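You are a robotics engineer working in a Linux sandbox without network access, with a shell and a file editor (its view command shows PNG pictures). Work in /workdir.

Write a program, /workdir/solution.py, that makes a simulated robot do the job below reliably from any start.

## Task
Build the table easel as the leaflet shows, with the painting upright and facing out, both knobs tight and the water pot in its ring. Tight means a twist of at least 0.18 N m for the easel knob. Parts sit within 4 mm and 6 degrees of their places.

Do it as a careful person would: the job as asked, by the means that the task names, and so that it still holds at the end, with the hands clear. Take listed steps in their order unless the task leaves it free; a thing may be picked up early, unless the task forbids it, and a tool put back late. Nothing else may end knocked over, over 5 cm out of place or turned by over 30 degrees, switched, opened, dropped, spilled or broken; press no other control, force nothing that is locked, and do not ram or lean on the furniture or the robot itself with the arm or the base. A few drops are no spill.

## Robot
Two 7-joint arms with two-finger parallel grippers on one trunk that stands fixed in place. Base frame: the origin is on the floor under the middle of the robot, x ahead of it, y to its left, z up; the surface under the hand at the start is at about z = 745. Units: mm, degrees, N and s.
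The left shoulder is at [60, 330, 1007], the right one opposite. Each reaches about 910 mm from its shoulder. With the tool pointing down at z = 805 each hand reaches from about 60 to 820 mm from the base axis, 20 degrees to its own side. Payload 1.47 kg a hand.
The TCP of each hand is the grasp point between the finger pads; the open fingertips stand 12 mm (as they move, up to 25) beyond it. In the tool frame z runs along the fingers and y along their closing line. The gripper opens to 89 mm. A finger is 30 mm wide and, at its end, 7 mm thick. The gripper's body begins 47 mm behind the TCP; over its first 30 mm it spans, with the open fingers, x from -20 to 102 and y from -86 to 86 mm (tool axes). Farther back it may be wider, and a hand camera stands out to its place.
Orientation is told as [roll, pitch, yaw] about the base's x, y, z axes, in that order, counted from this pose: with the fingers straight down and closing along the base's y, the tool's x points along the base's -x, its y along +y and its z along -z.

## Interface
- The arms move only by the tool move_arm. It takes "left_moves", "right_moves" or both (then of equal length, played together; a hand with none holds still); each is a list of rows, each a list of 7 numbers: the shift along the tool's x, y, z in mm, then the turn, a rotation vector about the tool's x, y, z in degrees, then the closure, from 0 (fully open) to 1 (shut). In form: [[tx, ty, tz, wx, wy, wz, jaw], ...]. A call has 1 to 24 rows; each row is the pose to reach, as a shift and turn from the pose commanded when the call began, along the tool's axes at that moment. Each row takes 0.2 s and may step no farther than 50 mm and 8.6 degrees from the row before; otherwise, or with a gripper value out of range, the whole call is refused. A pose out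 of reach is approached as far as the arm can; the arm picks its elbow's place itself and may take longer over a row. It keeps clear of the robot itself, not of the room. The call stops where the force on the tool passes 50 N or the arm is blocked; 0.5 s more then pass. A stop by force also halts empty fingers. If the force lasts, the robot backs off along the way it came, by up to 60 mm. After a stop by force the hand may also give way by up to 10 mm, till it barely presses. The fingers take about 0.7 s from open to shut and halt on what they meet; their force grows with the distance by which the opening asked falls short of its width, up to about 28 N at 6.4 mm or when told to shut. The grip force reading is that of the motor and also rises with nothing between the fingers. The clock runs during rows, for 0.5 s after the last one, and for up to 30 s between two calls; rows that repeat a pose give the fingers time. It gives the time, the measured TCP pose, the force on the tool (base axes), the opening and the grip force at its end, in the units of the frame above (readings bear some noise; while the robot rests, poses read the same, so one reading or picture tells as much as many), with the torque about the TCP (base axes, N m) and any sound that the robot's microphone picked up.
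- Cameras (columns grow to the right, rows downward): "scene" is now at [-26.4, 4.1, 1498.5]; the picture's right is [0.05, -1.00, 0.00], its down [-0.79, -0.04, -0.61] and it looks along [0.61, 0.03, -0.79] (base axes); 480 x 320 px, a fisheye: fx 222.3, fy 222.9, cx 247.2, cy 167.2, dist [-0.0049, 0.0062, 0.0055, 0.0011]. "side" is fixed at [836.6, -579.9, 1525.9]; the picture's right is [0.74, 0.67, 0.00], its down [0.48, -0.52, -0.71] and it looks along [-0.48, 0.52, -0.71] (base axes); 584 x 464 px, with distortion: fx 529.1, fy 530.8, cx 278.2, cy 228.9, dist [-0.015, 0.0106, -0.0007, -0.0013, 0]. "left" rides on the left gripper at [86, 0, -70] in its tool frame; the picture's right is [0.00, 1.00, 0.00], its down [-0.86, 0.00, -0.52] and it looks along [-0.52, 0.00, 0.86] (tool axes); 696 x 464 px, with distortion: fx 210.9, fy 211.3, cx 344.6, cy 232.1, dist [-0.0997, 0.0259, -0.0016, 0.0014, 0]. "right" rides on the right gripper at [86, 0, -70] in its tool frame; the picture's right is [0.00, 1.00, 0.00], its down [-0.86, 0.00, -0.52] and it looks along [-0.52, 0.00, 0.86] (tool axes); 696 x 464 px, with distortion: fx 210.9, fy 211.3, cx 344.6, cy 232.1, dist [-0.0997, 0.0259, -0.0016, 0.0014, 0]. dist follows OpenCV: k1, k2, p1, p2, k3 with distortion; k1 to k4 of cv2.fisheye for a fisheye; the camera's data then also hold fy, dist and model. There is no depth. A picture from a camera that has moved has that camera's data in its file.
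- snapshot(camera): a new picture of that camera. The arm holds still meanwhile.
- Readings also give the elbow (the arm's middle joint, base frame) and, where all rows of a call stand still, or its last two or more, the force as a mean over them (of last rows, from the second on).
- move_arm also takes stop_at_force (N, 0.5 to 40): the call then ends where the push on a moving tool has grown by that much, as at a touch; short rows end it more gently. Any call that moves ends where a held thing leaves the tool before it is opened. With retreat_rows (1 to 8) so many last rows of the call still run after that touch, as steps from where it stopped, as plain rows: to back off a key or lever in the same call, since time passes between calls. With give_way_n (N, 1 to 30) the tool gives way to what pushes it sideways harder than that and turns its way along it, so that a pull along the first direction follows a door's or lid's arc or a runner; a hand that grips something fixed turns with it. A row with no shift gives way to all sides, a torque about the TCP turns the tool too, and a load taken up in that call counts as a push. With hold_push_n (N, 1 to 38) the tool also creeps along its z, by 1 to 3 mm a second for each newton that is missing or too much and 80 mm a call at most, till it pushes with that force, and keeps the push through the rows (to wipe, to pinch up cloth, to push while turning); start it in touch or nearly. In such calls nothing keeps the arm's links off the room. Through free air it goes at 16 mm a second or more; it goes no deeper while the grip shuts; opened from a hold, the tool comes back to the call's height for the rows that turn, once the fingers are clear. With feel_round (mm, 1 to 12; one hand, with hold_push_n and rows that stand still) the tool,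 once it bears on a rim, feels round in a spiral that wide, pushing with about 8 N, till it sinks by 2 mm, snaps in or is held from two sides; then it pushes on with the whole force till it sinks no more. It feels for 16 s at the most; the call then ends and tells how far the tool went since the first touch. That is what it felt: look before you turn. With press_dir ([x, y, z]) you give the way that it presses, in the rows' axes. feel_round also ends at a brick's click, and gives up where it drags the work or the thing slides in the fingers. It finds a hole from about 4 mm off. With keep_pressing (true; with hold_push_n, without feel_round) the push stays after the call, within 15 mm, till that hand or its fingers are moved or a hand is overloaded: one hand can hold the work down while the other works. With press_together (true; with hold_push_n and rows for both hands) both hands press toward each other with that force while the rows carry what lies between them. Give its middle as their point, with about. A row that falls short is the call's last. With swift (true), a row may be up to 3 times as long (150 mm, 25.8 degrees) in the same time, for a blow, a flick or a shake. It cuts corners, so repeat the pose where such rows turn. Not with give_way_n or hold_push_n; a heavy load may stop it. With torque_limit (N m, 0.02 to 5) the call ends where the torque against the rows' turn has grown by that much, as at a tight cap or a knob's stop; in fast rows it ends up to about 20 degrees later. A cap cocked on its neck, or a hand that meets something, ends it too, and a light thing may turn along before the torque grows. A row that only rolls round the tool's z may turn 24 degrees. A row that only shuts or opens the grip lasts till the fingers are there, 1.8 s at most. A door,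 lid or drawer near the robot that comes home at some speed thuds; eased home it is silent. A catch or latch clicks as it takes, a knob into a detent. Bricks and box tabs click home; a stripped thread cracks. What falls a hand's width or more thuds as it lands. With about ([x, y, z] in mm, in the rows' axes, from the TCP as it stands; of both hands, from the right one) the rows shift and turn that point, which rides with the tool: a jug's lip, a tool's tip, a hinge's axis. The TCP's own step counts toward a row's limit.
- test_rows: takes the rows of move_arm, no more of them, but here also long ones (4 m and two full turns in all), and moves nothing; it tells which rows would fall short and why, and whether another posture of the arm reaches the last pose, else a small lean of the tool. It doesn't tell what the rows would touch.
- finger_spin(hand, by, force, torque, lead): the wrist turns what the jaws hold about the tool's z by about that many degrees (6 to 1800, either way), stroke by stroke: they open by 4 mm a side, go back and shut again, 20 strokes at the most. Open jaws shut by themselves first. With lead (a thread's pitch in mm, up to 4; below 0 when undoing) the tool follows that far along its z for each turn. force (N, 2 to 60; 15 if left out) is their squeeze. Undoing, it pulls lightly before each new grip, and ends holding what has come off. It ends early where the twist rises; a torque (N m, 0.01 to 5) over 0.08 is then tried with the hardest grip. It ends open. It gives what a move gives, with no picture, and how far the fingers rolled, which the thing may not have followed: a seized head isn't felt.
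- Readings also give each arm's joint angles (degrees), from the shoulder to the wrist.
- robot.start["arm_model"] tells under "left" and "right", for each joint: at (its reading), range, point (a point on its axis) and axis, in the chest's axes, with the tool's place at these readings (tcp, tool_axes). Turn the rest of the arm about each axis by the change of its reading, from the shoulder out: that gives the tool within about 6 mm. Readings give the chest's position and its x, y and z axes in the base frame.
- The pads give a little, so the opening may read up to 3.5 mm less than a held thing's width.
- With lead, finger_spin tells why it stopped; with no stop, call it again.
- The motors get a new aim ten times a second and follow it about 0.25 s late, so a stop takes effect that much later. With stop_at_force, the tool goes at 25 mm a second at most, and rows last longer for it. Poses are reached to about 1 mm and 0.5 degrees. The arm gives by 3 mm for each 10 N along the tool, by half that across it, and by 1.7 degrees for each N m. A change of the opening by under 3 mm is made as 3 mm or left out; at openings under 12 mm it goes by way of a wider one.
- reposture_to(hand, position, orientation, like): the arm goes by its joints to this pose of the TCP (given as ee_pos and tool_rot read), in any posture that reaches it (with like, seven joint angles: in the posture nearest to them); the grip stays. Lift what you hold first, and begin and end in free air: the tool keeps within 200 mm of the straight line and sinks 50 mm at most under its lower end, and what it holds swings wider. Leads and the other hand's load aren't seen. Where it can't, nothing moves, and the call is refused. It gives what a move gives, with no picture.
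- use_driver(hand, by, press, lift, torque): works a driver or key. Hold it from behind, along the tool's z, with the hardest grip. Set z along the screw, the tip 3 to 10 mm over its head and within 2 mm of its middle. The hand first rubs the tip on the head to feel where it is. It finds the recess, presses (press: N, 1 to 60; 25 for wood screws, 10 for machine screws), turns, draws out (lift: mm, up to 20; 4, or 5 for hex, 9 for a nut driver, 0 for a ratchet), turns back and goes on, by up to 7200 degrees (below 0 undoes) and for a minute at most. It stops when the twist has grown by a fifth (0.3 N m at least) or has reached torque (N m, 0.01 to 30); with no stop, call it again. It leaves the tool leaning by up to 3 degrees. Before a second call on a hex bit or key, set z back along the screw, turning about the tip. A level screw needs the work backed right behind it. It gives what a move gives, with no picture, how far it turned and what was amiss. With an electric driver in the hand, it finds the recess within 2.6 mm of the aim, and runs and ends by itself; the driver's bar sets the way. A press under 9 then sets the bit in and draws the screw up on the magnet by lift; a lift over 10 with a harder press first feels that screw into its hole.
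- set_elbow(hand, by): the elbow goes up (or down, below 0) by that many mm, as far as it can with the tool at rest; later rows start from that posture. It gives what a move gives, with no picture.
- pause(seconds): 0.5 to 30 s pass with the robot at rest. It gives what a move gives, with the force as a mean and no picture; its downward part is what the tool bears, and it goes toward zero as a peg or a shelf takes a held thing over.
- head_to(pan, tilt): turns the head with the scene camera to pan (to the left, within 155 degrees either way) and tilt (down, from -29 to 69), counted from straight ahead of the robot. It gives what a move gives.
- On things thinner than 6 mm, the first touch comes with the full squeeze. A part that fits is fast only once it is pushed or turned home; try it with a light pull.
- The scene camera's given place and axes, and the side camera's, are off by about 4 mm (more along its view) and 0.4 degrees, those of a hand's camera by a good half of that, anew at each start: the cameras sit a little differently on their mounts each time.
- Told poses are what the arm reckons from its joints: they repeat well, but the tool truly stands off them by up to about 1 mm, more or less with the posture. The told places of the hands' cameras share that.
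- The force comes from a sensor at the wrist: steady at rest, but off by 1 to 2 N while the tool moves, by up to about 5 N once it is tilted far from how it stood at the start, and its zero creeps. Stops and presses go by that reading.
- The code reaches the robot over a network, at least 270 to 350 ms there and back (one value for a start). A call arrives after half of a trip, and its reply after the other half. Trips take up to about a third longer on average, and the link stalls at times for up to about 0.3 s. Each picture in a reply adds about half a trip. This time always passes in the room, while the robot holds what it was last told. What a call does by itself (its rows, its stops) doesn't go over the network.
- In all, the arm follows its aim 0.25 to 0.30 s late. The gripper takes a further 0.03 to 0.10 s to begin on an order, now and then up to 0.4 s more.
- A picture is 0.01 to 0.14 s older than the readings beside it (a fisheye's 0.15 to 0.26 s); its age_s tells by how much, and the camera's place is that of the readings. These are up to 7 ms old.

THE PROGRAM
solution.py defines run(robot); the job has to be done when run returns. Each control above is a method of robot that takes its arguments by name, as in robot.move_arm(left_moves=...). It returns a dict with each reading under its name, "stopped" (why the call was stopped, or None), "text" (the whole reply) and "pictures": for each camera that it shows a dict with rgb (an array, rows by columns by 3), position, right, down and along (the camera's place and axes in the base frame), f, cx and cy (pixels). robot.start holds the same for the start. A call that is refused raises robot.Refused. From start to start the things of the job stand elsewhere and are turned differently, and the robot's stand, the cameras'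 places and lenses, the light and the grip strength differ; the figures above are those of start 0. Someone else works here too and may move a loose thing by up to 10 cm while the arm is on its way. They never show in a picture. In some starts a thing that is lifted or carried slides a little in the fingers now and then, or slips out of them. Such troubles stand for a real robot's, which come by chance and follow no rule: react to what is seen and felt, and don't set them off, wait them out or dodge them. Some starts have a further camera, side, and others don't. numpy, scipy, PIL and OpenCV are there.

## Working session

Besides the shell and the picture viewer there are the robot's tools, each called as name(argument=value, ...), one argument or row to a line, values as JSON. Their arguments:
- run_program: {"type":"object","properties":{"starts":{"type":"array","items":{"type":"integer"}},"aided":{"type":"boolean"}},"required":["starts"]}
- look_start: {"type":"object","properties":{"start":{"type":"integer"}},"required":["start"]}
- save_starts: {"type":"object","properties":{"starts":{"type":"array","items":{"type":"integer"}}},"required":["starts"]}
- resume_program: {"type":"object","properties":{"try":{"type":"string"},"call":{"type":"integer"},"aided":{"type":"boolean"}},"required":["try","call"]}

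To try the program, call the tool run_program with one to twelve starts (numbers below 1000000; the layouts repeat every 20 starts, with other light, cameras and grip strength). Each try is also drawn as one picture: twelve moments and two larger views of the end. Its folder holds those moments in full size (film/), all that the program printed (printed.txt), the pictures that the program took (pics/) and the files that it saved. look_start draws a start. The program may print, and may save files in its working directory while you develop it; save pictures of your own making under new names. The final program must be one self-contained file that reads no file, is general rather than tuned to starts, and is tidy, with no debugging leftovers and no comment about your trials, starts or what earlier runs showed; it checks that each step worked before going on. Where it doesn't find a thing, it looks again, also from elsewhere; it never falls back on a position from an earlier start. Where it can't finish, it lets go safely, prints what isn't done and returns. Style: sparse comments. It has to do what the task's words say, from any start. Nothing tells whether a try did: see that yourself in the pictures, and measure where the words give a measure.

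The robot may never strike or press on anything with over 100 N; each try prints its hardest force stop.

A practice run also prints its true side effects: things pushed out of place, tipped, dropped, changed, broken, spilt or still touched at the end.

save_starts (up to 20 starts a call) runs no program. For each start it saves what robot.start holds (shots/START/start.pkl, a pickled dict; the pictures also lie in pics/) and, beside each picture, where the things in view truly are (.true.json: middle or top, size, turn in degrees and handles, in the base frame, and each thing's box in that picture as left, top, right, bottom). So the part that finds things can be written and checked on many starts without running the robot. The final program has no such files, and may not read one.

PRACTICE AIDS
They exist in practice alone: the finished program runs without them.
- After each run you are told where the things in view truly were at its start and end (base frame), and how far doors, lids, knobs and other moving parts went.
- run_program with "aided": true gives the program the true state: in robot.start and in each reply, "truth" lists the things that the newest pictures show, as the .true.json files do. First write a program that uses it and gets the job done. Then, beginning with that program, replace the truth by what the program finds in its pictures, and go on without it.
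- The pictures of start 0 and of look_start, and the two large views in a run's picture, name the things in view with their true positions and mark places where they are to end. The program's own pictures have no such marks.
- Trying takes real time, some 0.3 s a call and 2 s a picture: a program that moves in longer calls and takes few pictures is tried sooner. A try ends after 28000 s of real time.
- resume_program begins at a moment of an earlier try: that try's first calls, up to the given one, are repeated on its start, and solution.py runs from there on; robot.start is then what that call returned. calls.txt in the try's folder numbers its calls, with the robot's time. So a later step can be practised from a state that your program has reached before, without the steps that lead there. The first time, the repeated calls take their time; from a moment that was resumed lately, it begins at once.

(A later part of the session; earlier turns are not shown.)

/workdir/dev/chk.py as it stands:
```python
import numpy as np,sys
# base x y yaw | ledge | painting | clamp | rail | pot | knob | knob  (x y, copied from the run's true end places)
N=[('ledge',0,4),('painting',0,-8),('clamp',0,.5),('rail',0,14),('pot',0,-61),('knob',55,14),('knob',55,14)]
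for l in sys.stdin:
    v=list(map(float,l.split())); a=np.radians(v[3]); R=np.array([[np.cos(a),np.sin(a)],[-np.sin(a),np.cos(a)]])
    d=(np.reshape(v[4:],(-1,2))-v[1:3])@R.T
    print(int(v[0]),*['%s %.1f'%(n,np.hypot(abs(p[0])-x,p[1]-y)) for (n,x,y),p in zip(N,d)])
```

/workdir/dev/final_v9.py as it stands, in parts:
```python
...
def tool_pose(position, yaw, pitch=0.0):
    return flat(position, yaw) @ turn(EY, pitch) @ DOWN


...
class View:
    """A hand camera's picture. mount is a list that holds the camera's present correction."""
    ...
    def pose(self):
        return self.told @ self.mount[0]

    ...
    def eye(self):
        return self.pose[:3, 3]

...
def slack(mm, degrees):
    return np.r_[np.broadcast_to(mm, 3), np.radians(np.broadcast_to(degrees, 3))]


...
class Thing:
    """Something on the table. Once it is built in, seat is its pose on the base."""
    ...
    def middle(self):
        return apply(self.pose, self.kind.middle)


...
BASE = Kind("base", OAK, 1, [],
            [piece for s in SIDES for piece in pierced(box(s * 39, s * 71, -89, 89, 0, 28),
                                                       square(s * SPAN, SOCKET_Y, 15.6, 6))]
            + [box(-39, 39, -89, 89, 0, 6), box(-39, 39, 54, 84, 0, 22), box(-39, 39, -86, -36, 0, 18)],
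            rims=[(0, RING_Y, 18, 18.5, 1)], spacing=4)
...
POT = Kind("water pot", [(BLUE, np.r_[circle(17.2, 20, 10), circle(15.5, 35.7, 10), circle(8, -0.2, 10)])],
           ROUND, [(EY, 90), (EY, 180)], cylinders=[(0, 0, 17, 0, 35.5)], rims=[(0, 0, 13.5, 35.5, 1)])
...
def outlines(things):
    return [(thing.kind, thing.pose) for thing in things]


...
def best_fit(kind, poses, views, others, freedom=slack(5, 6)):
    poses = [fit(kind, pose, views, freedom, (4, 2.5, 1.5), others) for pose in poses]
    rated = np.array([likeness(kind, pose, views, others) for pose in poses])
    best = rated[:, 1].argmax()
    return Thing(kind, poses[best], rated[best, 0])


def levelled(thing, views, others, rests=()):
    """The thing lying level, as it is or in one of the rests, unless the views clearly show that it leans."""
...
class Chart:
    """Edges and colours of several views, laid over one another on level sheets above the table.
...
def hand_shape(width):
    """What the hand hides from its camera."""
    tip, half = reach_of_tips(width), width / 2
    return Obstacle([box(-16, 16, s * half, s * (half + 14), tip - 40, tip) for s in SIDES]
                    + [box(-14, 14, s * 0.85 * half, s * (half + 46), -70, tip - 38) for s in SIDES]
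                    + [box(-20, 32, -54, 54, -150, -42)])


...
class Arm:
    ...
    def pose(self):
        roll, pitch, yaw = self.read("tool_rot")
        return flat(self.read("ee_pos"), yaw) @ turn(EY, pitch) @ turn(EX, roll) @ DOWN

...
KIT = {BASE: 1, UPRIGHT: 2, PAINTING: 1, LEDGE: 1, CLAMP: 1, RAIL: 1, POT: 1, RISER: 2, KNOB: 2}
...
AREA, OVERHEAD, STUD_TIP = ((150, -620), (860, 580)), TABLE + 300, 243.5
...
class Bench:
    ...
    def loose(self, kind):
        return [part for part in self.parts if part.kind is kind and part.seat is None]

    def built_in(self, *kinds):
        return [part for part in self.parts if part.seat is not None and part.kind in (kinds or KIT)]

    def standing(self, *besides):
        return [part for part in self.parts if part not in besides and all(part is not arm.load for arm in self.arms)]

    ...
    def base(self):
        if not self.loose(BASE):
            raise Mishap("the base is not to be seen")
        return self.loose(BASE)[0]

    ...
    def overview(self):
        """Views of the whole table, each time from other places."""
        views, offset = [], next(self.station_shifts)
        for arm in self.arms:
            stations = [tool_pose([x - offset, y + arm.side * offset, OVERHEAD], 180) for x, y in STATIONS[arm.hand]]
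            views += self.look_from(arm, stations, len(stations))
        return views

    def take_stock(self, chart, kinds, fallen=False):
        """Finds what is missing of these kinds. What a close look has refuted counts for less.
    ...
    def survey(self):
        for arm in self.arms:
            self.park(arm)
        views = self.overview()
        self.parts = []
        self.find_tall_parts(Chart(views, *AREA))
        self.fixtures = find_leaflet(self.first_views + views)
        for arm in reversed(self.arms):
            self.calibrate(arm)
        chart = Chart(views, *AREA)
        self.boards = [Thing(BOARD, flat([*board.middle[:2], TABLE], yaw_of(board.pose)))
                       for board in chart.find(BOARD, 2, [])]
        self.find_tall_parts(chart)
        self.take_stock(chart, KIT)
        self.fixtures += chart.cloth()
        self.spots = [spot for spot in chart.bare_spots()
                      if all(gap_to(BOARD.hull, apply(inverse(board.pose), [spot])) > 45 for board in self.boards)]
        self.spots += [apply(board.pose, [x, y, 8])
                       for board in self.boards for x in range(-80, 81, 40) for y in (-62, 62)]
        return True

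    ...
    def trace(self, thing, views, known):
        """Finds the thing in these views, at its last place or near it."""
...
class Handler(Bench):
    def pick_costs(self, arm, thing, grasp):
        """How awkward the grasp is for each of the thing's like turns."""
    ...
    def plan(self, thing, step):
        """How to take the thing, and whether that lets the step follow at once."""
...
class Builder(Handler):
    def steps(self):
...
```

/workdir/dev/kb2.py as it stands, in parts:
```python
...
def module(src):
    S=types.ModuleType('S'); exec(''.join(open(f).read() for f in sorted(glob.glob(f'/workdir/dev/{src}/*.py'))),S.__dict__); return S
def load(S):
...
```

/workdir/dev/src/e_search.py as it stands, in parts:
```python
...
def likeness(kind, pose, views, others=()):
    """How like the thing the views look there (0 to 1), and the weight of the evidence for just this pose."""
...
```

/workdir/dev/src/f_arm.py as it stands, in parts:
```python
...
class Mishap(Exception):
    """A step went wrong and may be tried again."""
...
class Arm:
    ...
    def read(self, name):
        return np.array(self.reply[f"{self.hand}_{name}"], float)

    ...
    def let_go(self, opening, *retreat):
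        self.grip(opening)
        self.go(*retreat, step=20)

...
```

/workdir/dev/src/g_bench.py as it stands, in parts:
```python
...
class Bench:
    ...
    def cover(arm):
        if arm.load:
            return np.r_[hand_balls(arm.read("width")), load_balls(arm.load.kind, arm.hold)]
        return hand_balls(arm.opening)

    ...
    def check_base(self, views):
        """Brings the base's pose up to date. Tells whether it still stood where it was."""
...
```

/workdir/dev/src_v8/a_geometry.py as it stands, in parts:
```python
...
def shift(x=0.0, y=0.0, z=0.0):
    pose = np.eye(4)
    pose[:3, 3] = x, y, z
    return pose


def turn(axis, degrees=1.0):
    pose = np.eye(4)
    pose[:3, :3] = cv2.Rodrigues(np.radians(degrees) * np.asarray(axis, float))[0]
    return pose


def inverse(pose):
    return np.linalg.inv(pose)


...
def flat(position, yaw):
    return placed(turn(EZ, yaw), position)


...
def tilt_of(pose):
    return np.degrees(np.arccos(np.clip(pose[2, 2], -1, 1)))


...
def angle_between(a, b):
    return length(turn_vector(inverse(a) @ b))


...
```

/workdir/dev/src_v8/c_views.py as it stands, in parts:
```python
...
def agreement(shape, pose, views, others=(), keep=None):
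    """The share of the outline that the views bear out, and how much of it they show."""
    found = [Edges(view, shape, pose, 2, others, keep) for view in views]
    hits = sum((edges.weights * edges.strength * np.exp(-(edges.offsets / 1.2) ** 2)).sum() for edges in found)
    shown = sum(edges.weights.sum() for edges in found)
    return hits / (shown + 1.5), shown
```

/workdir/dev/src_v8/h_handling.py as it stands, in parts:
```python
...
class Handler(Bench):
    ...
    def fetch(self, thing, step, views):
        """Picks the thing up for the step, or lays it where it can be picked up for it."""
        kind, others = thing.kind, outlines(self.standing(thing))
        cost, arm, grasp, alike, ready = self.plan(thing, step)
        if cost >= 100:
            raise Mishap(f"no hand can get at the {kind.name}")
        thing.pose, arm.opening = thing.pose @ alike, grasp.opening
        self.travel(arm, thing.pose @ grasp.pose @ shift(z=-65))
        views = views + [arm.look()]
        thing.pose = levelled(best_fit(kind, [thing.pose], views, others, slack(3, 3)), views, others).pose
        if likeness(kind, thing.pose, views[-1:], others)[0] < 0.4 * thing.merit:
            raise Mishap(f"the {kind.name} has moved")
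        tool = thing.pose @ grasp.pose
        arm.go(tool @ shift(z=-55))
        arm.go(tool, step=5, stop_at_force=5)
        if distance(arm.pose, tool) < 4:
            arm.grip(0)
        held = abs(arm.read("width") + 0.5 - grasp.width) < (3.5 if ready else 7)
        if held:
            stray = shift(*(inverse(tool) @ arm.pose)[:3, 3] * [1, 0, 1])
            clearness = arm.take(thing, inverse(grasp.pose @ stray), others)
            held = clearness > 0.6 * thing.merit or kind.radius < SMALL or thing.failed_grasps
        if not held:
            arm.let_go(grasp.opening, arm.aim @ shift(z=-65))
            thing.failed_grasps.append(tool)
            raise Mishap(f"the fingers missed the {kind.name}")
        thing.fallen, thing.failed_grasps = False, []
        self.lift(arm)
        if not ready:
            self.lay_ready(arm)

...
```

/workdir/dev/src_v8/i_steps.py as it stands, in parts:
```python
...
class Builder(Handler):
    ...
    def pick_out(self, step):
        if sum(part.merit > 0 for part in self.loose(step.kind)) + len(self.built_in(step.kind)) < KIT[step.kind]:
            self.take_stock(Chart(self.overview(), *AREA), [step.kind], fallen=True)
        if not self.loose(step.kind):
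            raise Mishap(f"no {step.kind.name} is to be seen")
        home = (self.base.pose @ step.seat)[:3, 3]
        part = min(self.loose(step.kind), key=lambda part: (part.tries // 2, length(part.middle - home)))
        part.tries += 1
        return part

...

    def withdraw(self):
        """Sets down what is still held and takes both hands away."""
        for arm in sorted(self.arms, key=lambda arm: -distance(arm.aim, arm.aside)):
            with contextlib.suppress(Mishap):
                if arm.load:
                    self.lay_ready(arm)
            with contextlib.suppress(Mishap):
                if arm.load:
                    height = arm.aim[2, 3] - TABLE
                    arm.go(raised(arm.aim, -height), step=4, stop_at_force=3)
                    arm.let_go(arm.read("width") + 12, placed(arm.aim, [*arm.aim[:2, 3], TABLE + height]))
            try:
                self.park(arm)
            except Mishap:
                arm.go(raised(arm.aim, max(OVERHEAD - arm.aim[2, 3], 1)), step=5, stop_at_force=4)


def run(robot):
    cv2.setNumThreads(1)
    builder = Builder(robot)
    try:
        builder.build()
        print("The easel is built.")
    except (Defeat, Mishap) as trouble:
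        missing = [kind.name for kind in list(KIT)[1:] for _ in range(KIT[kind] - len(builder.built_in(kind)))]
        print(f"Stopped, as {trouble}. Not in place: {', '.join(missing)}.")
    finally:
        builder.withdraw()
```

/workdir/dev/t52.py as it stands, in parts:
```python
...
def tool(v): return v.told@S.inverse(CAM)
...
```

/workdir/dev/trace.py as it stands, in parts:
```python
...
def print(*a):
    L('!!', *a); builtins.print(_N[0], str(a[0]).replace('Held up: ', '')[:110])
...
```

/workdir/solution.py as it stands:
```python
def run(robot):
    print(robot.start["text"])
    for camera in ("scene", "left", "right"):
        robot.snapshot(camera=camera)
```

```bash
cd /workdir; cp dev/final_v9.py solution.py; cat > /tmp/s420.py <<'E'
import sys,json,cv2,numpy as np,time,pickle,types
sys.path.insert(0,'/workdir/dev')
from kb2 import module
S=module(sys.argv[1] if len(sys.argv)>1 else 'src')
d='/workdir/runs/054_start420'
CAM=np.eye(4); CAM[:3,:3]=S.Rotation.from_matrix(np.array([[0,1,0],[-0.857,0,-0.515],[-0.515,0,0.857]]).T).as_matrix(); CAM[:3,3]=[86,0,-70]
def view(n,w=88.7,d=d):
    p=json.load(open(f'{d}/pics/{n}.json')); p['rgb']=cv2.imread(f'{d}/pics/{n}.png')[...,::-1].copy(); v=S.View(p,[np.eye(4)])
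    v.tool=v.told@S.inverse(CAM); v.blockers.append((S.hand_shape(w),v.tool,2.5)); return v
def builder(x,y,yaw,n):
    robot=types.SimpleNamespace(start=pickle.load(open('/workdir/shots/0/start.pkl','rb')))
    b=S.Builder(robot); b.parts=[S.Thing(S.BASE,S.flat([x,y,745],yaw),0.6)]; b.fixtures=[]
    for st in b.steps()[:n]:
        t=S.Thing(st.kind,b.base.pose@st.seat,0.6); t.seat=st.seat; b.parts.append(t)
    return b
if __name__=='__main__':
    b=builder(444,-14,176,10); step=b.steps()[-1]
    b.boards=[S.Thing(S.BOARD,S.flat([410,221,745],0)),S.Thing(S.BOARD,S.flat([410,-260,745],0))]
    views=[view(n) for n in ('637_left','639_left','641_left')]
    pot=S.Thing(S.POT,S.flat([356,44,762],105)@S.turn(S.EY,90)@S.shift(*-S.POT.middle),0.6,True); b.parts.append(pot)
    b.trace(pot,views,b.standing(pot)); print(pot.middle.round(),S.tilt_of(pot.pose),pot.merit)
    cost,arm,grasp,alike,ready=b.plan(pot,step); pot.pose=pot.pose@alike
    planned=pot.pose@grasp.pose; print(cost,arm.hand,ready,planned[:3,3].round(),planned[:3,2].round(2))
    v=view('644_left',54); print('real pre-grasp',v.tool[:3,3].round(),v.tool[:3,2].round(2))
    others=S.outlines(b.standing(pot)); views.append(v)
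    seen=S.levelled(S.best_fit(S.POT,[pot.pose],views,others,S.slack(3,3)),views,others).pose
    print('refined',S.angle_between(seen,pot.pose),(seen@grasp.pose)[:3,2].round(2))
    near=min(seen@S.POT.alike,key=lambda p:S.angle_between(p,pot.pose)); print('nearest like turn',S.angle_between(near,pot.pose))
    for p in (seen,near):
        pot.pose=p; print(b.pick_costs(arm,pot,grasp)[0])
E
python3 /tmp/s420.py; cat dev/src/a_geometry.py | sed -n 1,129p | grep -n "def \|^import\|^from"
```

```text
[358.  45. 765.] 89.99829876506787 0.5139392844991847
11.059478203541888 right False [347.  47. 782.] [ 0.54 -0.11 -0.84]
real pre-grasp [308.  32. 849.] [ 0.47  0.15 -0.87]
refined 30.00753615292539 [ 0.08 -0.25 -0.97]
nearest like turn 0.6791737958987399
113.13619624254142
113.65383484514521
2:import collections
3:import contextlib
4:import functools
5:import itertools
7:import cv2
8:import numpy as np
9:from scipy.optimize import least_squares
10:from scipy.spatial import KDTree
11:from scipy.spatial.transform import Rotation
19:def shift(x=0.0, y=0.0, z=0.0):
25:def turn(axis, degrees=1.0):
31:def inverse(pose):
35:def apply(pose, points):
39:def placed(pose, position):
45:def raised(pose, height):
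49:def flat(position, yaw):
53:def dot(a, b):
57:def length(vectors):
61:def unit(vectors):
65:def across(vectors, axes):
70:def wrap(angle, period=360.0):
74:def heading(vector):
78:def yaw_of(pose):
82:def tilt_of(pose):
86:def turn_vector(pose):
90:def distance(a, b):
94:def angle_between(a, b):
98:def blend(a, b, share):
102:def twist(step):
106:def untwist(pose):
110:def aligning(a, b):
116:def about(point, rotation):
123:def tool_pose(position, yaw, pitch=0.0):
127:def lean_and_yaw(tool):
```

```bash
cd /workdir/dev; rm -rf src_v9; cp -r src src_v9; python3 - <<'E'
def sub(f,a,b):
    s=open(f).read(); assert s.count(a)==1,(f,a,s.count(a)); open(f,'w').write(s.replace(a,b))
f='src/h_handling.py'
sub(f,"""        thing.pose = levelled(best_fit(kind, [thing.pose], views, others, slack(3, 3)), views, others).pose
        if likeness(kind, thing.pose, views[-1:], others)[0] < 0.4 * thing.merit:
            raise Mishap(f"the {kind.name} has moved")
        tool = thing.pose @ grasp.pose
""","""        seen = levelled(best_fit(kind, [thing.pose], views, others, slack(3, 3)), views, others).pose
        thing.pose = min(seen @ kind.alike, key=lambda pose: angle_between(pose, thing.pose))
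        if likeness(kind, thing.pose, views[-1:], others)[0] < 0.4 * thing.merit:
            raise Mishap(f"the {kind.name} has moved")
        tool = thing.pose @ grasp.pose
        gaps, radii = self.gaps(arm, tool @ [shift(z=-back) for back in (0, 30, 60)], self.cover(arm), thing)
        if gaps[:, radii > 20].min() < -5:
            raise Mishap(f"the hand has no room to take the {kind.name} so")
""")
sub(f,"""            arm.let_go(grasp.opening, arm.aim @ shift(z=-65))
""","""            arm.let_go(grasp.opening, tool @ shift(z=-65))
""")
E
cat > /tmp/cb.py <<'E'
import sys; sys.argv=sys.argv[:1]
sys.path.insert(0,'/tmp')
from s420 import *
import glob,copy
def overviews(d,first):
    L=[]
    for f in sorted(glob.glob(d+'/pics/*.json')):
        n=f.split('/')[-1][:-5]
        if n.endswith(('left','right')) and int(n[:3])>first:
            j=json.load(open(f)); L.append((n,abs(j['along'][1])<0.03 and j['along'][0]<-0.45 and j['position'][2]>1108))
    out=[];cur=[]
    for n,ok in L+[('',False)]:
        if ok: cur.append(n)
        else:
            if len(cur)>=7: out+= [cur[i:i+8] for i in range(0,len(cur)-6,8)]
            cur=[]
    return out
for d,base,n,first in (('051_start405',(526,-74,-96),3,155),('054_start420',(444,-14,176),10,600),('053_start436',(459,-89,-93),9,100),('053_start428',(399,-72,103),10,100)):
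    d='/workdir/runs/'+d
    for names in overviews(d,first)[:5]:
        b=builder(base[0],base[1],base[2],n)
        views=[view(x,d=d) for x in names]; t=time.time()
        others=S.outlines(b.standing(b.base)); pose=S.fit(S.BASE,b.base.pose,views,S.slack([5,5,2],[0.05,0.05,3]),others=others)
        info=np.round([*S.agreement(S.BASE,pose,views,others),*S.agreement(S.BASE,pose,views[-1:],others)],2)
        try: r=b.check_base(views)
        except S.Mishap as m: r=str(m)
        print(d[-12:],names[0],info,r,b.base.pose[:2,3].round(1),round(time.time()-t,1))
E
python3 /tmp/cb.py
```

```text
051_start405 162_left [   0.71 1420.02    0.79  144.99] True [529.7 -72.5] 0.4
051_start405 190_left [   0.7  1744.33    0.8   214.34] True [529.5 -72.3] 0.5
051_start405 218_left [   0.71 1598.94    0.71  126.  ] True [529.8 -72.6] 0.5
051_start405 246_left [   0.7  1401.46    0.78  146.  ] True [529.7 -72.5] 0.4
051_start405 275_left [   0.7  1748.48    0.79  214.53] True [529.5 -72.5] 0.5
054_start420 657_left [  0.13 975.73   0.18  94.19] the easel is no longer where it was [444. -14.] 14.7
054_start420 683_left [  0.12 987.46   0.03 100.21] the easel is no longer where it was [444. -14.] 15.8
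054_start420 709_left [  0.13 970.74   0.17  75.05] the easel is no longer where it was [444. -14.] 15.2
054_start420 736_left [  0.13 960.91   0.19  89.29] the easel is no longer where it was [444. -14.] 14.2
054_start420 757_left [  0.12 987.42   0.03  99.32] the easel is no longer where it was [444. -14.] 15.6
```

```bash
cd /workdir/dev; python3 - <<'E'
def sub(f,a,b):
    s=open(f).read(); assert s.count(a)==1,(f,a,s.count(a)); open(f,'w').write(s.replace(a,b))
f='src/h_handling.py'
sub(f,"""            raise Mishap(f"the hand has no room to take the {kind.name} so")
""","""            thing.failed_grasps.append(tool)
            raise Mishap(f"the hand has no room to take the {kind.name} that way")
""")
f='src/i_steps.py'
sub(f,"""            self.take_stock(Chart(self.overview(), *AREA), [step.kind], fallen=True)
""","""            views = self.overview()
            self.check_base(views)
            self.take_stock(Chart(views, *AREA), [step.kind], fallen=True)
""")
sub(f,'''    def withdraw(self):
''','''    def missing(self):
        """Names the parts that are not built in, or all of them if the easel is no longer seen to stand."""
        stands = any(base.merit for base in self.loose(BASE))
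        return [kind.name for kind in list(KIT)[1:] for _ in range(KIT[kind] - stands * len(self.built_in(kind)))]

    def withdraw(self):
''')
sub(f,"""        missing = [kind.name for kind in list(KIT)[1:] for _ in range(KIT[kind] - len(builder.built_in(kind)))]
        print(f"Stopped, as {trouble}. Not in place: {', '.join(missing)}.")
""","""        print(f"Stopped, as {trouble}. Not seen in place: {', '.join(builder.missing())}.")
""")
E
./mk.sh; awk 'length>120{print FILENAME": "FNR}' src/*.py; cp ../solution.py final_v10.py; diff final_v9.py final_v10.py
cat > /tmp/t10.py <<'E'
import sys; sys.argv=sys.argv[:1]
sys.path.insert(0,'/tmp')
from s420 import *
b=builder(444,-14,176,10); print(b.missing()); b.base.merit=0; print(b.missing()); b.parts=[]; print(b.missing())
b=builder(444,-14,176,10); arm=b.arms[0]; arm.opening=54
pot=S.Thing(S.POT,S.flat([356,44,762],105)@S.turn(S.EY,90)@S.shift(*-S.POT.middle),0.6,True); b.parts.append(pot)
v=view('644_left',54)
for name,tool in (('planned',v.tool@S.shift(z=65)),('as run',S.tool_pose([355.4,46,780],106.2))):
    gaps,radii=b.gaps(arm,tool@[S.shift(z=-k) for k in (0,30,60)],b.cover(arm),pot); print(name,gaps[:,radii>20].min())
E
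python3 /tmp/t10.py
```

```text
1596c1596,1597
<         thing.pose = levelled(best_fit(kind, [thing.pose], views, others, slack(3, 3)), views, others).pose
---
>         seen = levelled(best_fit(kind, [thing.pose], views, others, slack(3, 3)), views, others).pose
>         thing.pose = min(seen @ kind.alike, key=lambda pose: angle_between(pose, thing.pose))
1599a1601,1604
>         gaps, radii = self.gaps(arm, tool @ [shift(z=-back) for back in (0, 30, 60)], self.cover(arm), thing)
>         if gaps[:, radii > 20].min() < -5:
>             thing.failed_grasps.append(tool)
>             raise Mishap(f"the hand has no room to take the {kind.name} that way")
1610c1615
<             arm.let_go(grasp.opening, arm.aim @ shift(z=-65))
---
>             arm.let_go(grasp.opening, tool @ shift(z=-65))
1749c1754,1756
<             self.take_stock(Chart(self.overview(), *AREA), [step.kind], fallen=True)
---
>             views = self.overview()
>             self.check_base(views)
>             self.take_stock(Chart(views, *AREA), [step.kind], fallen=True)
1954a1962,1966
>     def missing(self):
>         """Names the parts that are not built in, or all of them if the easel is no longer seen to stand."""
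>         stands = any(base.merit for base in self.loose(BASE))
>         return [kind.name for kind in list(KIT)[1:] for _ in range(KIT[kind] - stands * len(self.built_in(kind)))]
> 
1979,1980c1991
<         missing = [kind.name for kind in list(KIT)[1:] for _ in range(KIT[kind] - len(builder.built_in(kind)))]
<         print(f"Stopped, as {trouble}. Not in place: {', '.join(missing)}.")
---
>         print(f"Stopped, as {trouble}. Not seen in place: {', '.join(builder.missing())}.")
['water pot']
['upright', 'upright', 'painting', 'ledge', 'clamp bar', 'head rail', 'water pot', 'riser', 'riser', 'knob', 'knob']
['upright', 'upright', 'painting', 'ledge', 'clamp bar', 'head rail', 'water pot', 'riser', 'riser', 'knob', 'knob']
planned 21.952490351984082
as run -23.636161923713438
```

run_program(
  starts=[420,433,434,435,437,438,439,440],
)

```text
start 420: the program ran to its end; ended at 1053 s after 530 calls; force stops 0; side effects: none; picture: runs/056_start420/film.png
truly, at the start (base frame, mm): easel base middle [444.0, -14.0, 759.0], turned 176.0 degrees; easel upright middle [525.0, 290.0, 872.0], turned -90.0 degrees; riser block middle [524.0, 339.0, 764.0], turned -116.0 degrees; easel upright middle [525.0, 220.0, 872.0], turned -90.0 degrees; riser block middle [500.0, 145.0, 764.0], turned -39.0 degrees; canvas ledge middle [408.0, 277.0, 765.0], turned -180.0 degrees; flower painting middle [520.0, -260.0, 813.0], turned -90.0 degrees; clamp bar middle [403.0, -378.0, 767.0], turned 86.0 degrees; head rail middle [290.0, 221.0, 766.0], turned -90.0 degrees; blue water pot middle [367.0, -207.0, 771.0], turned 101.0 degrees; easel knob middle [489.0, -377.0, 765.0], turned -10.0 degrees; easel knob middle [272.0, -422.0, 757.0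], turned -166.0 degrees; easel parts board middle [410.0, 221.0, 761.0], turned -90.0 degrees; easel fittings board middle [410.0, -260.0, 758.0], turned -90.0 degrees; easel leaflet middle [706.0, -83.0, 878.0], turned -82.0 degrees
truly, at the end (base frame, mm): easel base middle [444.0, -14.0, 759.0], turned 176.0 degrees; easel upright middle [498.0, -32.0, 870.0], turned 174.0 degrees; riser block middle [498.0, -32.0, 784.0], turned 176.0 degrees; easel upright middle [389.0, -24.0, 870.0], turned 175.0 degrees; riser block middle [388.0, -23.0, 784.0], turned 85.0 degrees; canvas ledge middle [444.0, -18.0, 807.0], turned 176.0 degrees; flower painting middle [444.0, -5.0, 867.0], turned 175.0 degrees; clamp bar middle [444.0, -14.0, 937.0], turned 176.0 degrees; head rail middle [443.0, -28.0, 972.0], turned -3.0 degrees; blue water pot middle [448.0, 47.0, 769.0], turned -105.0 degrees; easel knob middle [389.0, -24.0, 989.0], turned -2.0 degrees; easel knob middle [498.0, -32.0, 989.0], turned 100.0 degrees; yellow t-shirt middle [555.0, -586.0, 773.0], its own corners (two of the hem, then the upper outer ends) [[492.0, -568.0, 747.0], [521.0, -655.0, 747.0], [551.0, -682.0, 746.0], [511.0, -504.0, 746.0]], the middle of its top edge [655.0, -607.0, 747.0], 20% lying open; easel fittings board middle [410.0, -260.0, 758.0], turned -90.0 degrees
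A knob is tightened with 0.27 N m.
A knob is tightened with 0.25 N m.
The easel is built.

start 433: the program ran to its end; ended at 1058 s after 541 calls; force stops 0; side effects: none; picture: runs/056_start433/film.png
truly, at the start (base frame, mm): easel base middle [494.0, 88.0, 759.0], turned -101.0 degrees; easel upright middle [544.0, 449.0, 872.0], turned -79.0 degrees; riser block middle [367.0, 480.0, 761.0], turned -150.0 degrees; easel upright middle [558.0, 381.0, 872.0], turned -79.0 degrees; riser block middle [518.0, 314.0, 764.0], turned 63.0 degrees; canvas ledge middle [408.0, 351.0, 765.0], turned -79.0 degrees; flower painting middle [560.0, -166.0, 813.0], turned -89.0 degrees; clamp bar middle [440.0, -256.0, 770.0], turned -127.0 degrees; head rail middle [328.0, 334.0, 766.0], turned -79.0 degrees; blue water pot middle [364.0, -101.0, 771.0], turned -89.0 degrees; easel knob middle [640.0, -187.0, 757.0], turned 43.0 degrees; easel knob middle [331.0, -258.0, 765.0], turned -75.0 degrees; easel fittings board middle [450.0, -169.0, 758.0], turned -89.0 degrees; easel parts board middle [446.0, 358.0, 761.0], turned -79.0 degrees; easel leaflet middle [780.0, 165.0, 878.0], turned -101.0 degrees
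truly, at the end (base frame, mm): easel base middle [494.0, 88.0, 759.0], turned -102.0 degrees; easel upright middle [519.0, 139.0, 870.0], turned -13.0 degrees; riser block middle [519.0, 139.0, 784.0], turned 169.0 degrees; easel upright middle [497.0, 31.0, 870.0], turned 77.0 degrees; riser block middle [496.0, 31.0, 784.0], turned -12.0 degrees; canvas ledge middle [498.0, 87.0, 807.0], turned -102.0 degrees; flower painting middle [485.0, 89.0, 867.0], turned -102.0 degrees; clamp bar middle [495.0, 88.0, 937.0], turned -102.0 degrees; head rail middle [509.0, 85.0, 972.0], turned -102.0 degrees; blue water pot middle [436.0, 100.0, 769.0], turned 108.0 degrees; easel knob middle [497.0, 31.0, 989.0], turned -157.0 degrees; easel knob middle [519.0, 138.0, 989.0], turned 151.0 degrees; easel parts board middle [445.0, 358.0, 761.0], turned -79.0 degrees
A knob is tightened with 0.27 N m.
A knob is tightened with 0.25 N m.
The easel is built.

start 434: the program ran to its end; ended at 1109 s after 547 calls; force stops 0; side effects: none; picture: runs/056_start434/film.png
truly, at the start (base frame, mm): easel base middle [411.0, 32.0, 759.0], turned -101.0 degrees; easel upright middle [575.0, 340.0, 872.0], turned -90.0 degrees; riser block middle [514.0, 417.0, 756.0], turned 102.0 degrees; easel upright middle [575.0, 270.0, 872.0], turned -90.0 degrees; riser block middle [552.0, 222.0, 764.0], turned -98.0 degrees; canvas ledge middle [439.0, 271.0, 765.0], turned -94.0 degrees; flower painting middle [570.0, -210.0, 813.0], turned -90.0 degrees; clamp bar middle [481.0, -210.0, 773.0], turned -90.0 degrees; head rail middle [340.0, 270.0, 766.0], turned -90.0 degrees; blue water pot middle [327.0, -161.0, 771.0], turned -146.0 degrees; easel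 knob middle [458.0, -359.0, 757.0], turned -96.0 degrees; easel knob middle [290.0, -245.0, 757.0], turned -41.0 degrees; easel parts board middle [460.0, 270.0, 761.0], turned -90.0 degrees; easel fittings board middle [460.0, -210.0, 758.0], turned -90.0 degrees
truly, at the end (base frame, mm): easel base middle [410.0, 32.0, 759.0], turned -102.0 degrees; easel upright middle [435.0, 83.0, 870.0], turned 77.0 degrees; riser block middle [435.0, 83.0, 784.0], turned 79.0 degrees; easel upright middle [413.0, -24.0, 870.0], turned 78.0 degrees; riser block middle [412.0, -25.0, 784.0], turned 78.0 degrees; canvas ledge middle [414.0, 31.0, 807.0], turned -102.0 degrees; flower painting middle [401.0, 34.0, 867.0], turned -102.0 degrees; clamp bar middle [410.0, 32.0, 937.0], turned -102.0 degrees; head rail middle [423.0, 29.0, 972.0], turned -101.0 degrees; blue water pot middle [351.0, 45.0, 769.0], turned 16.0 degrees; easel knob middle [435.0, 83.0, 989.0], turned 49.0 degrees; easel knob middle [413.0, -24.0, 989.0], turned 25.0 degrees
A knob is tightened with 0.27 N m.
A knob is tightened with 0.27 N m.
Held up: the fingers missed the water pot.
Held up: the water pot slipped out of the fingers.
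The easel is built.

start 435: the program ran to its end; ended at 1155 s after 563 calls; force stops 0; side effects: none; picture: runs/056_start435/film.png
truly, at the start (base frame, mm): easel base middle [492.0, -13.0, 759.0], turned 73.0 degrees; easel upright middle [578.0, 308.0, 872.0], turned -96.0 degrees; riser block middle [487.0, 342.0, 764.0], turned -176.0 degrees; easel upright middle [571.0, 239.0, 872.0], turned -96.0 degrees; riser block middle [532.0, 165.0, 764.0], turned 28.0 degrees; canvas ledge middle [418.0, 254.0, 765.0], turned -96.0 degrees; flower painting middle [570.0, -260.0, 813.0], turned -90.0 degrees; clamp bar middle [481.0, -260.0, 773.0], turned -90.0 degrees; head rail middle [337.0, 263.0, 766.0], turned -96.0 degrees; blue water pot middle [333.0, -197.0, 771.0], turned -36.0 degrees; easel knob middle [375.0, -423.0, 757.0], turned -113.0 degrees; easel knob middle [460.0, -404.0, 757.0], turned 60.0 degrees; easel fittings board middle [460.0, -260.0, 758.0], turned -90.0 degrees; easel parts board middle [456.0, 251.0, 761.0], turned -96.0 degrees
truly, at the end (base frame, mm): easel base middle [491.0, -13.0, 759.0], turned 73.0 degrees; easel upright middle [494.0, 44.0, 870.0], turned -108.0 degrees; riser block middle [494.0, 44.0, 784.0], turned 73.0 degrees; easel upright middle [462.0, -61.0, 870.0], turned -108.0 degrees; riser block middle [462.0, -61.0, 784.0], turned -108.0 degrees; canvas ledge middle [487.0, -12.0, 807.0], turned 73.0 degrees; flower painting middle [500.0, -16.0, 867.0], turned 73.0 degrees; clamp bar middle [491.0, -13.0, 937.0], turned 73.0 degrees; head rail middle [477.0, -9.0, 972.0], turned 73.0 degrees; blue water pot middle [550.0, -31.0, 769.0], turned -48.0 degrees; easel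 knob middle [494.0, 44.0, 989.0], turned 111.0 degrees; easel knob middle [462.0, -61.0, 989.0], turned 80.0 degrees
Held up: the fingers missed the riser.
A knob is tightened with 0.25 N m.
A knob is tightened with 0.26 N m.
The easel is built.

start 437: the program ran to its end; ended at 1033 s after 518 calls; force stops 0; side effects: none; picture: runs/056_start437/film.png
truly, at the start (base frame, mm): easel base middle [488.0, -26.0, 759.0], turned 78.0 degrees; easel upright middle [564.0, 343.0, 872.0], turned -73.0 degrees; riser block middle [512.0, 285.0, 764.0], turned -74.0 degrees; easel upright middle [584.0, 276.0, 872.0], turned -73.0 degrees; riser block middle [587.0, 195.0, 764.0], turned -74.0 degrees; canvas ledge middle [435.0, 235.0, 765.0], turned 117.0 degrees; flower painting middle [570.0, -260.0, 813.0], turned -90.0 degrees; clamp bar middle [482.0, -302.0, 773.0], turned 76.0 degrees; head rail middle [359.0, 209.0, 766.0], turned -73.0 degrees; blue water pot middle [325.0, -223.0, 771.0], turned -67.0 degrees; easel knob middle [385.0, -425.0, 757.0], turned 89.0 degrees; easel knob middle [639.0, -308.0, 757.0], turned -13.0 degrees; easel parts board middle [474.0, 243.0, 761.0], turned -73.0 degrees; easel fittings board middle [460.0, -260.0, 758.0], turned -90.0 degrees; easel leaflet middle [781.0, 52.0, 878.0], turned -91.0 degrees
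truly, at the end (base frame, mm): easel base middle [487.0, -26.0, 759.0], turned 78.0 degrees; easel upright middle [485.0, 31.0, 870.0], turned 77.0 degrees; riser block middle [486.0, 31.0, 784.0], turned -102.0 degrees; easel upright middle [462.0, -77.0, 870.0], turned -102.0 degrees; riser block middle [462.0, -77.0, 784.0], turned -102.0 degrees; canvas ledge middle [484.0, -26.0, 807.0], turned 78.0 degrees; flower painting middle [497.0, -28.0, 867.0], turned 78.0 degrees; clamp bar middle [487.0, -26.0, 937.0], turned 78.0 degrees; head rail middle [473.0, -23.0, 972.0], turned -102.0 degrees; blue water pot middle [548.0, -38.0, 769.0], turned -31.0 degrees; easel knob middle [485.0, 31.0, 989.0], turned -20.0 degrees; easel knob middle [462.0, -77.0, 989.0], turned -78.0 degrees
A knob is tightened with 0.27 N m.
A knob is tightened with 0.29 N m.
The easel is built.

start 438: the program ran to its end; ended at 1051 s after 518 calls; force stops 0; side effects: none; picture: runs/056_start438/film.png
truly, at the start (base frame, mm): easel base middle [423.0, 39.0, 759.0], turned -87.0 degrees; easel upright middle [495.0, 362.0, 872.0], turned -83.0 degrees; riser block middle [417.0, 395.0, 764.0], turned -6.0 degrees; easel upright middle [503.0, 292.0, 872.0], turned -83.0 degrees; riser block middle [519.0, 222.0, 764.0], turned 176.0 degrees; canvas ledge middle [351.0, 274.0, 765.0], turned -83.0 degrees; flower painting middle [522.0, -255.0, 813.0], turned -99.0 degrees; clamp bar middle [434.0, -241.0, 773.0], turned -99.0 degrees; head rail middle [270.0, 265.0, 766.0], turned -83.0 degrees; blue water pot middle [377.0, -168.0, 771.0], turned -75.0 degrees; easel knob middle [263.0, -244.0, 765.0], turned 68.0 degrees; easel knob middle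 [256.0, -302.0, 765.0], turned 41.0 degrees; easel fittings board middle [413.0, -238.0, 758.0], turned -99.0 degrees; easel parts board middle [389.0, 279.0, 761.0], turned -83.0 degrees
truly, at the end (base frame, mm): easel base middle [422.0, 39.0, 759.0], turned -87.0 degrees; easel upright middle [434.0, 95.0, 870.0], turned -88.0 degrees; riser block middle [433.0, 95.0, 784.0], turned 3.0 degrees; easel upright middle [439.0, -15.0, 870.0], turned -87.0 degrees; riser block middle [439.0, -15.0, 784.0], turned 93.0 degrees; canvas ledge middle [426.0, 39.0, 807.0], turned -87.0 degrees; flower painting middle [412.0, 39.0, 867.0], turned -87.0 degrees; clamp bar middle [423.0, 40.0, 937.0], turned -87.0 degrees; head rail middle [436.0, 40.0, 972.0], turned -86.0 degrees; blue water pot middle [361.0, 36.0, 769.0], turned 129.0 degrees; easel knob middle [440.0, -15.0, 989.0], turned 114.0 degrees; easel knob middle [434.0, 95.0, 989.0], turned 93.0 degrees; yellow t-shirt middle [555.0, -536.0, 773.0], its own corners (two of the hem, then the upper outer ends) [[492.0, -518.0, 747.0], [521.0, -605.0, 747.0], [551.0, -632.0, 746.0], [511.0, -454.0, 746.0]], the middle of its top edge [655.0, -557.0, 747.0], 20% lying open; easel parts board middle [389.0, 279.0, 761.0], turned -83.0 degrees
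A knob is tightened with 0.27 N m.
A knob is tightened with 0.26 N m.
The easel is built.

start 439: the program ran to its end; ended at 1084 s after 544 calls; force stops 0; side effects: none; picture: runs/056_start439/film.png
truly, at the start (base frame, mm): easel base middle [407.0, 51.0, 759.0], turned 89.0 degrees; easel upright middle [525.0, 340.0, 872.0], turned -90.0 degrees; riser block middle [516.0, 430.0, 756.0], turned 101.0 degrees; easel upright middle [525.0, 270.0, 872.0], turned -90.0 degrees; riser block middle [527.0, 194.0, 764.0], turned 86.0 degrees; canvas ledge middle [363.0, 366.0, 765.0], turned 104.0 degrees; flower painting middle [520.0, -210.0, 813.0], turned -90.0 degrees; clamp bar middle [425.0, -275.0, 772.0], turned -98.0 degrees; head rail middle [290.0, 270.0, 766.0], turned -90.0 degrees; blue water pot middle [305.0, -161.0, 771.0], turned -68.0 degrees; easel knob middle [273.0, -372.0, 757.0], turned -73.0 degrees; easel knob middle [581.0, -239.0, 757.0], turned -55.0 degrees; easel fittings board middle [410.0, -210.0, 758.0], turned -90.0 degrees; easel parts board middle [410.0, 270.0, 761.0], turned -90.0 degrees
truly, at the end (base frame, mm): easel base middle [407.0, 51.0, 759.0], turned 89.0 degrees; easel upright middle [393.0, 106.0, 870.0], turned -92.0 degrees; riser block middle [394.0, 107.0, 784.0], turned 88.0 degrees; easel upright middle [391.0, -3.0, 870.0], turned 88.0 degrees; riser block middle [392.0, -3.0, 784.0], turned 89.0 degrees; canvas ledge middle [403.0, 51.0, 807.0], turned 89.0 degrees; flower painting middle [416.0, 51.0, 867.0], turned 89.0 degrees; clamp bar middle [406.0, 51.0, 937.0], turned 89.0 degrees; head rail middle [391.0, 51.0, 972.0], turned -91.0 degrees; blue water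 pot middle [467.0, 51.0, 769.0], turned -48.0 degrees; easel knob middle [393.0, 106.0, 989.0], turned -137.0 degrees; easel knob middle [391.0, -3.0, 989.0], turned -128.0 degrees; yellow t-shirt middle [555.0, -536.0, 773.0], its own corners (two of the hem, then the upper outer ends) [[492.0, -518.0, 747.0], [521.0, -605.0, 747.0], [551.0, -632.0, 746.0], [511.0, -454.0, 746.0]], the middle of its top edge [655.0, -557.0, 747.0], 20% lying open; easel parts board middle [410.0, 270.0, 761.0], turned -90.0 degrees
Held up: the fingers missed the riser.
A knob is tightened with 0.26 N m.
A knob is tightened with 0.26 N m.
The easel is built.

start 440: the program ran to its end; ended at 1053 s after 512 calls; force stops 0; side effects: none; picture: runs/056_start440/film.png
truly, at the start (base frame, mm): easel base middle [444.0, -14.0, 759.0], turned 176.0 degrees; easel upright middle [525.0, 290.0, 872.0], turned -90.0 degrees; riser block middle [524.0, 339.0, 764.0], turned -116.0 degrees; easel upright middle [525.0, 220.0, 872.0], turned -90.0 degrees; riser block middle [500.0, 145.0, 764.0], turned -39.0 degrees; canvas ledge middle [408.0, 277.0, 765.0], turned -180.0 degrees; flower painting middle [520.0, -260.0, 813.0], turned -90.0 degrees; clamp bar middle [403.0, -378.0, 767.0], turned 86.0 degrees; head rail middle [290.0, 221.0, 766.0], turned -90.0 degrees; blue water pot middle [367.0, -207.0, 771.0], turned 101.0 degrees; easel knob middle [489.0, -377.0, 765.0], turned -10.0 degrees; easel knob middle [272.0, -422.0, 757.0], turned -166.0 degrees; easel parts board middle [410.0, 221.0, 761.0], turned -90.0 degrees; easel fittings board middle [410.0, -260.0, 758.0], turned -90.0 degrees; easel leaflet middle [706.0, -83.0, 878.0],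 turned -82.0 degrees
truly, at the end (base frame, mm): easel base middle [445.0, -14.0, 759.0], turned 176.0 degrees; easel upright middle [498.0, -32.0, 870.0], turned 174.0 degrees; riser block middle [498.0, -32.0, 784.0], turned 176.0 degrees; easel upright middle [389.0, -23.0, 870.0], turned -5.0 degrees; riser block middle [389.0, -23.0, 784.0], turned 86.0 degrees; canvas ledge middle [444.0, -18.0, 807.0], turned 175.0 degrees; flower painting middle [446.0, -4.0, 867.0], turned 176.0 degrees; clamp bar middle [445.0, -14.0, 937.0], turned 175.0 degrees; head rail middle [443.0, -28.0, 972.0], turned -4.0 degrees; blue water pot middle [450.0, 47.0, 769.0], turned -105.0 degrees; easel knob middle [389.0, -24.0, 989.0], turned -2.0 degrees; easel knob middle [498.0, -32.0, 989.0], turned -167.0 degrees; yellow t-shirt middle [555.0, -586.0, 773.0], its own corners (two of the hem, then the upper outer ends) [[492.0, -568.0, 747.0], [521.0, -655.0, 747.0], [551.0, -682.0, 746.0], [511.0, -504.0, 746.0]], the middle of its top edge [655.0, -607.0, 747.0], 20% lying open; easel fittings board middle [410.0, -260.0, 758.0], turned -90.0 degrees
A knob is tightened with 0.27 N m.
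A knob is tightened with 0.29 N m.
The easel is built.
```

```bash
cd /workdir; python3 dev/chk.py <<'E'
422 456 -10 82 452 -9 465 -9 455 -10 441 -8 516 -20 433 -62 449 46
423 531 23 -99 535 23 523 23 531 23 545 22 471 32 553 75 536 -33
424 446 12 -106 450 12 439 16 447 13 460 8 387 30 445 -44 475 62
426 464 4 -88 467 4 456 5 464 4 478 5 403 1 480 -50 476 59
427 555 -26 -78 559 -25 546 -27 556 -25 570 -22 497 -38 581 -76 557 31
429 483 74 -95 486 73 474 75 483 73 497 73 422 79 502 127 492 18
431 451 68 -86 455 68 443 68 451 68 465 70 391 64 461 124 469 15
420 444 -14 176 444 -18 444 -5 444 -14 443 -28 448 47 389 -24 498 -32
433 494 88 -102 498 87 485 89 495 88 509 85 436 100 497 31 519 138
434 410 32 -102 414 31 401 34 410 32 423 29 351 45 435 83 413 -24
435 491 -13 73 487 -12 500 -16 491 -13 477 -9 550 -31 494 44 462 -61
437 487 -26 78 484 -26 497 -28 487 -26 473 -23 548 -38 485 31 462 -77
438 422 39 -87 426 39 412 39 423 40 436 40 361 36 440 -15 434 95
439 407 51 89 403 51 416 51 406 51 391 51 467 51 393 106 391 -3
440 445 -14 176 444 -18 446 -4 445 -14 443 -28 450 47 389 -24 498 -32
E
cmp solution.py dev/final_v10.py
```

```text
422 ledge 0.4 painting 2.4 clamp 0.5 rail 1.1 pot 1.6 knob 1.6 knob 0.9
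423 ledge 0.6 painting 1.3 clamp 0.5 rail 1.2 pot 0.6 knob 0.5 knob 0.6
424 ledge 1.1 painting 1.9 clamp 1.3 rail 0.6 pot 1.2 knob 1.0 knob 1.1
426 ledge 1.0 painting 1.3 clamp 0.5 rail 0.5 pot 0.9 knob 0.5 knob 0.5
427 ledge 0.2 painting 1.3 clamp 1.0 rail 1.7 pot 1.8 knob 1.2 knob 0.4
429 ledge 1.2 painting 1.1 clamp 1.1 rail 0.2 pot 0.4 knob 0.6 knob 0.2
431 ledge 0.3 painting 0.6 clamp 0.5 rail 1.0 pot 0.9 knob 0.2 knob 0.9
420 ledge 0.3 painting 1.2 clamp 0.5 rail 0.0 pot 0.3 knob 0.9 knob 0.2
433 ledge 0.2 painting 1.3 clamp 0.5 rail 1.3 pot 1.8 knob 0.8 knob 0.9
434 ledge 0.2 painting 1.2 clamp 0.5 rail 0.7 pot 0.7 knob 0.2 knob 1.0
435 ledge 0.2 painting 1.5 clamp 0.5 rail 0.6 pot 0.7 knob 0.4 knob 0.7
437 ledge 1.2 painting 2.2 clamp 0.5 rail 0.3 pot 1.5 knob 0.4 knob 0.2
438 ledge 0.2 painting 2.1 clamp 1.1 rail 0.3 pot 0.2 knob 1.2 knob 1.0
439 ledge 0.1 painting 1.0 clamp 0.5 rail 2.0 pot 1.5 knob 1.0 knob 1.3
440 ledge 0.7 painting 2.1 clamp 0.5 rail 1.0 pot 0.8 knob 0.2 knob 0.9
```

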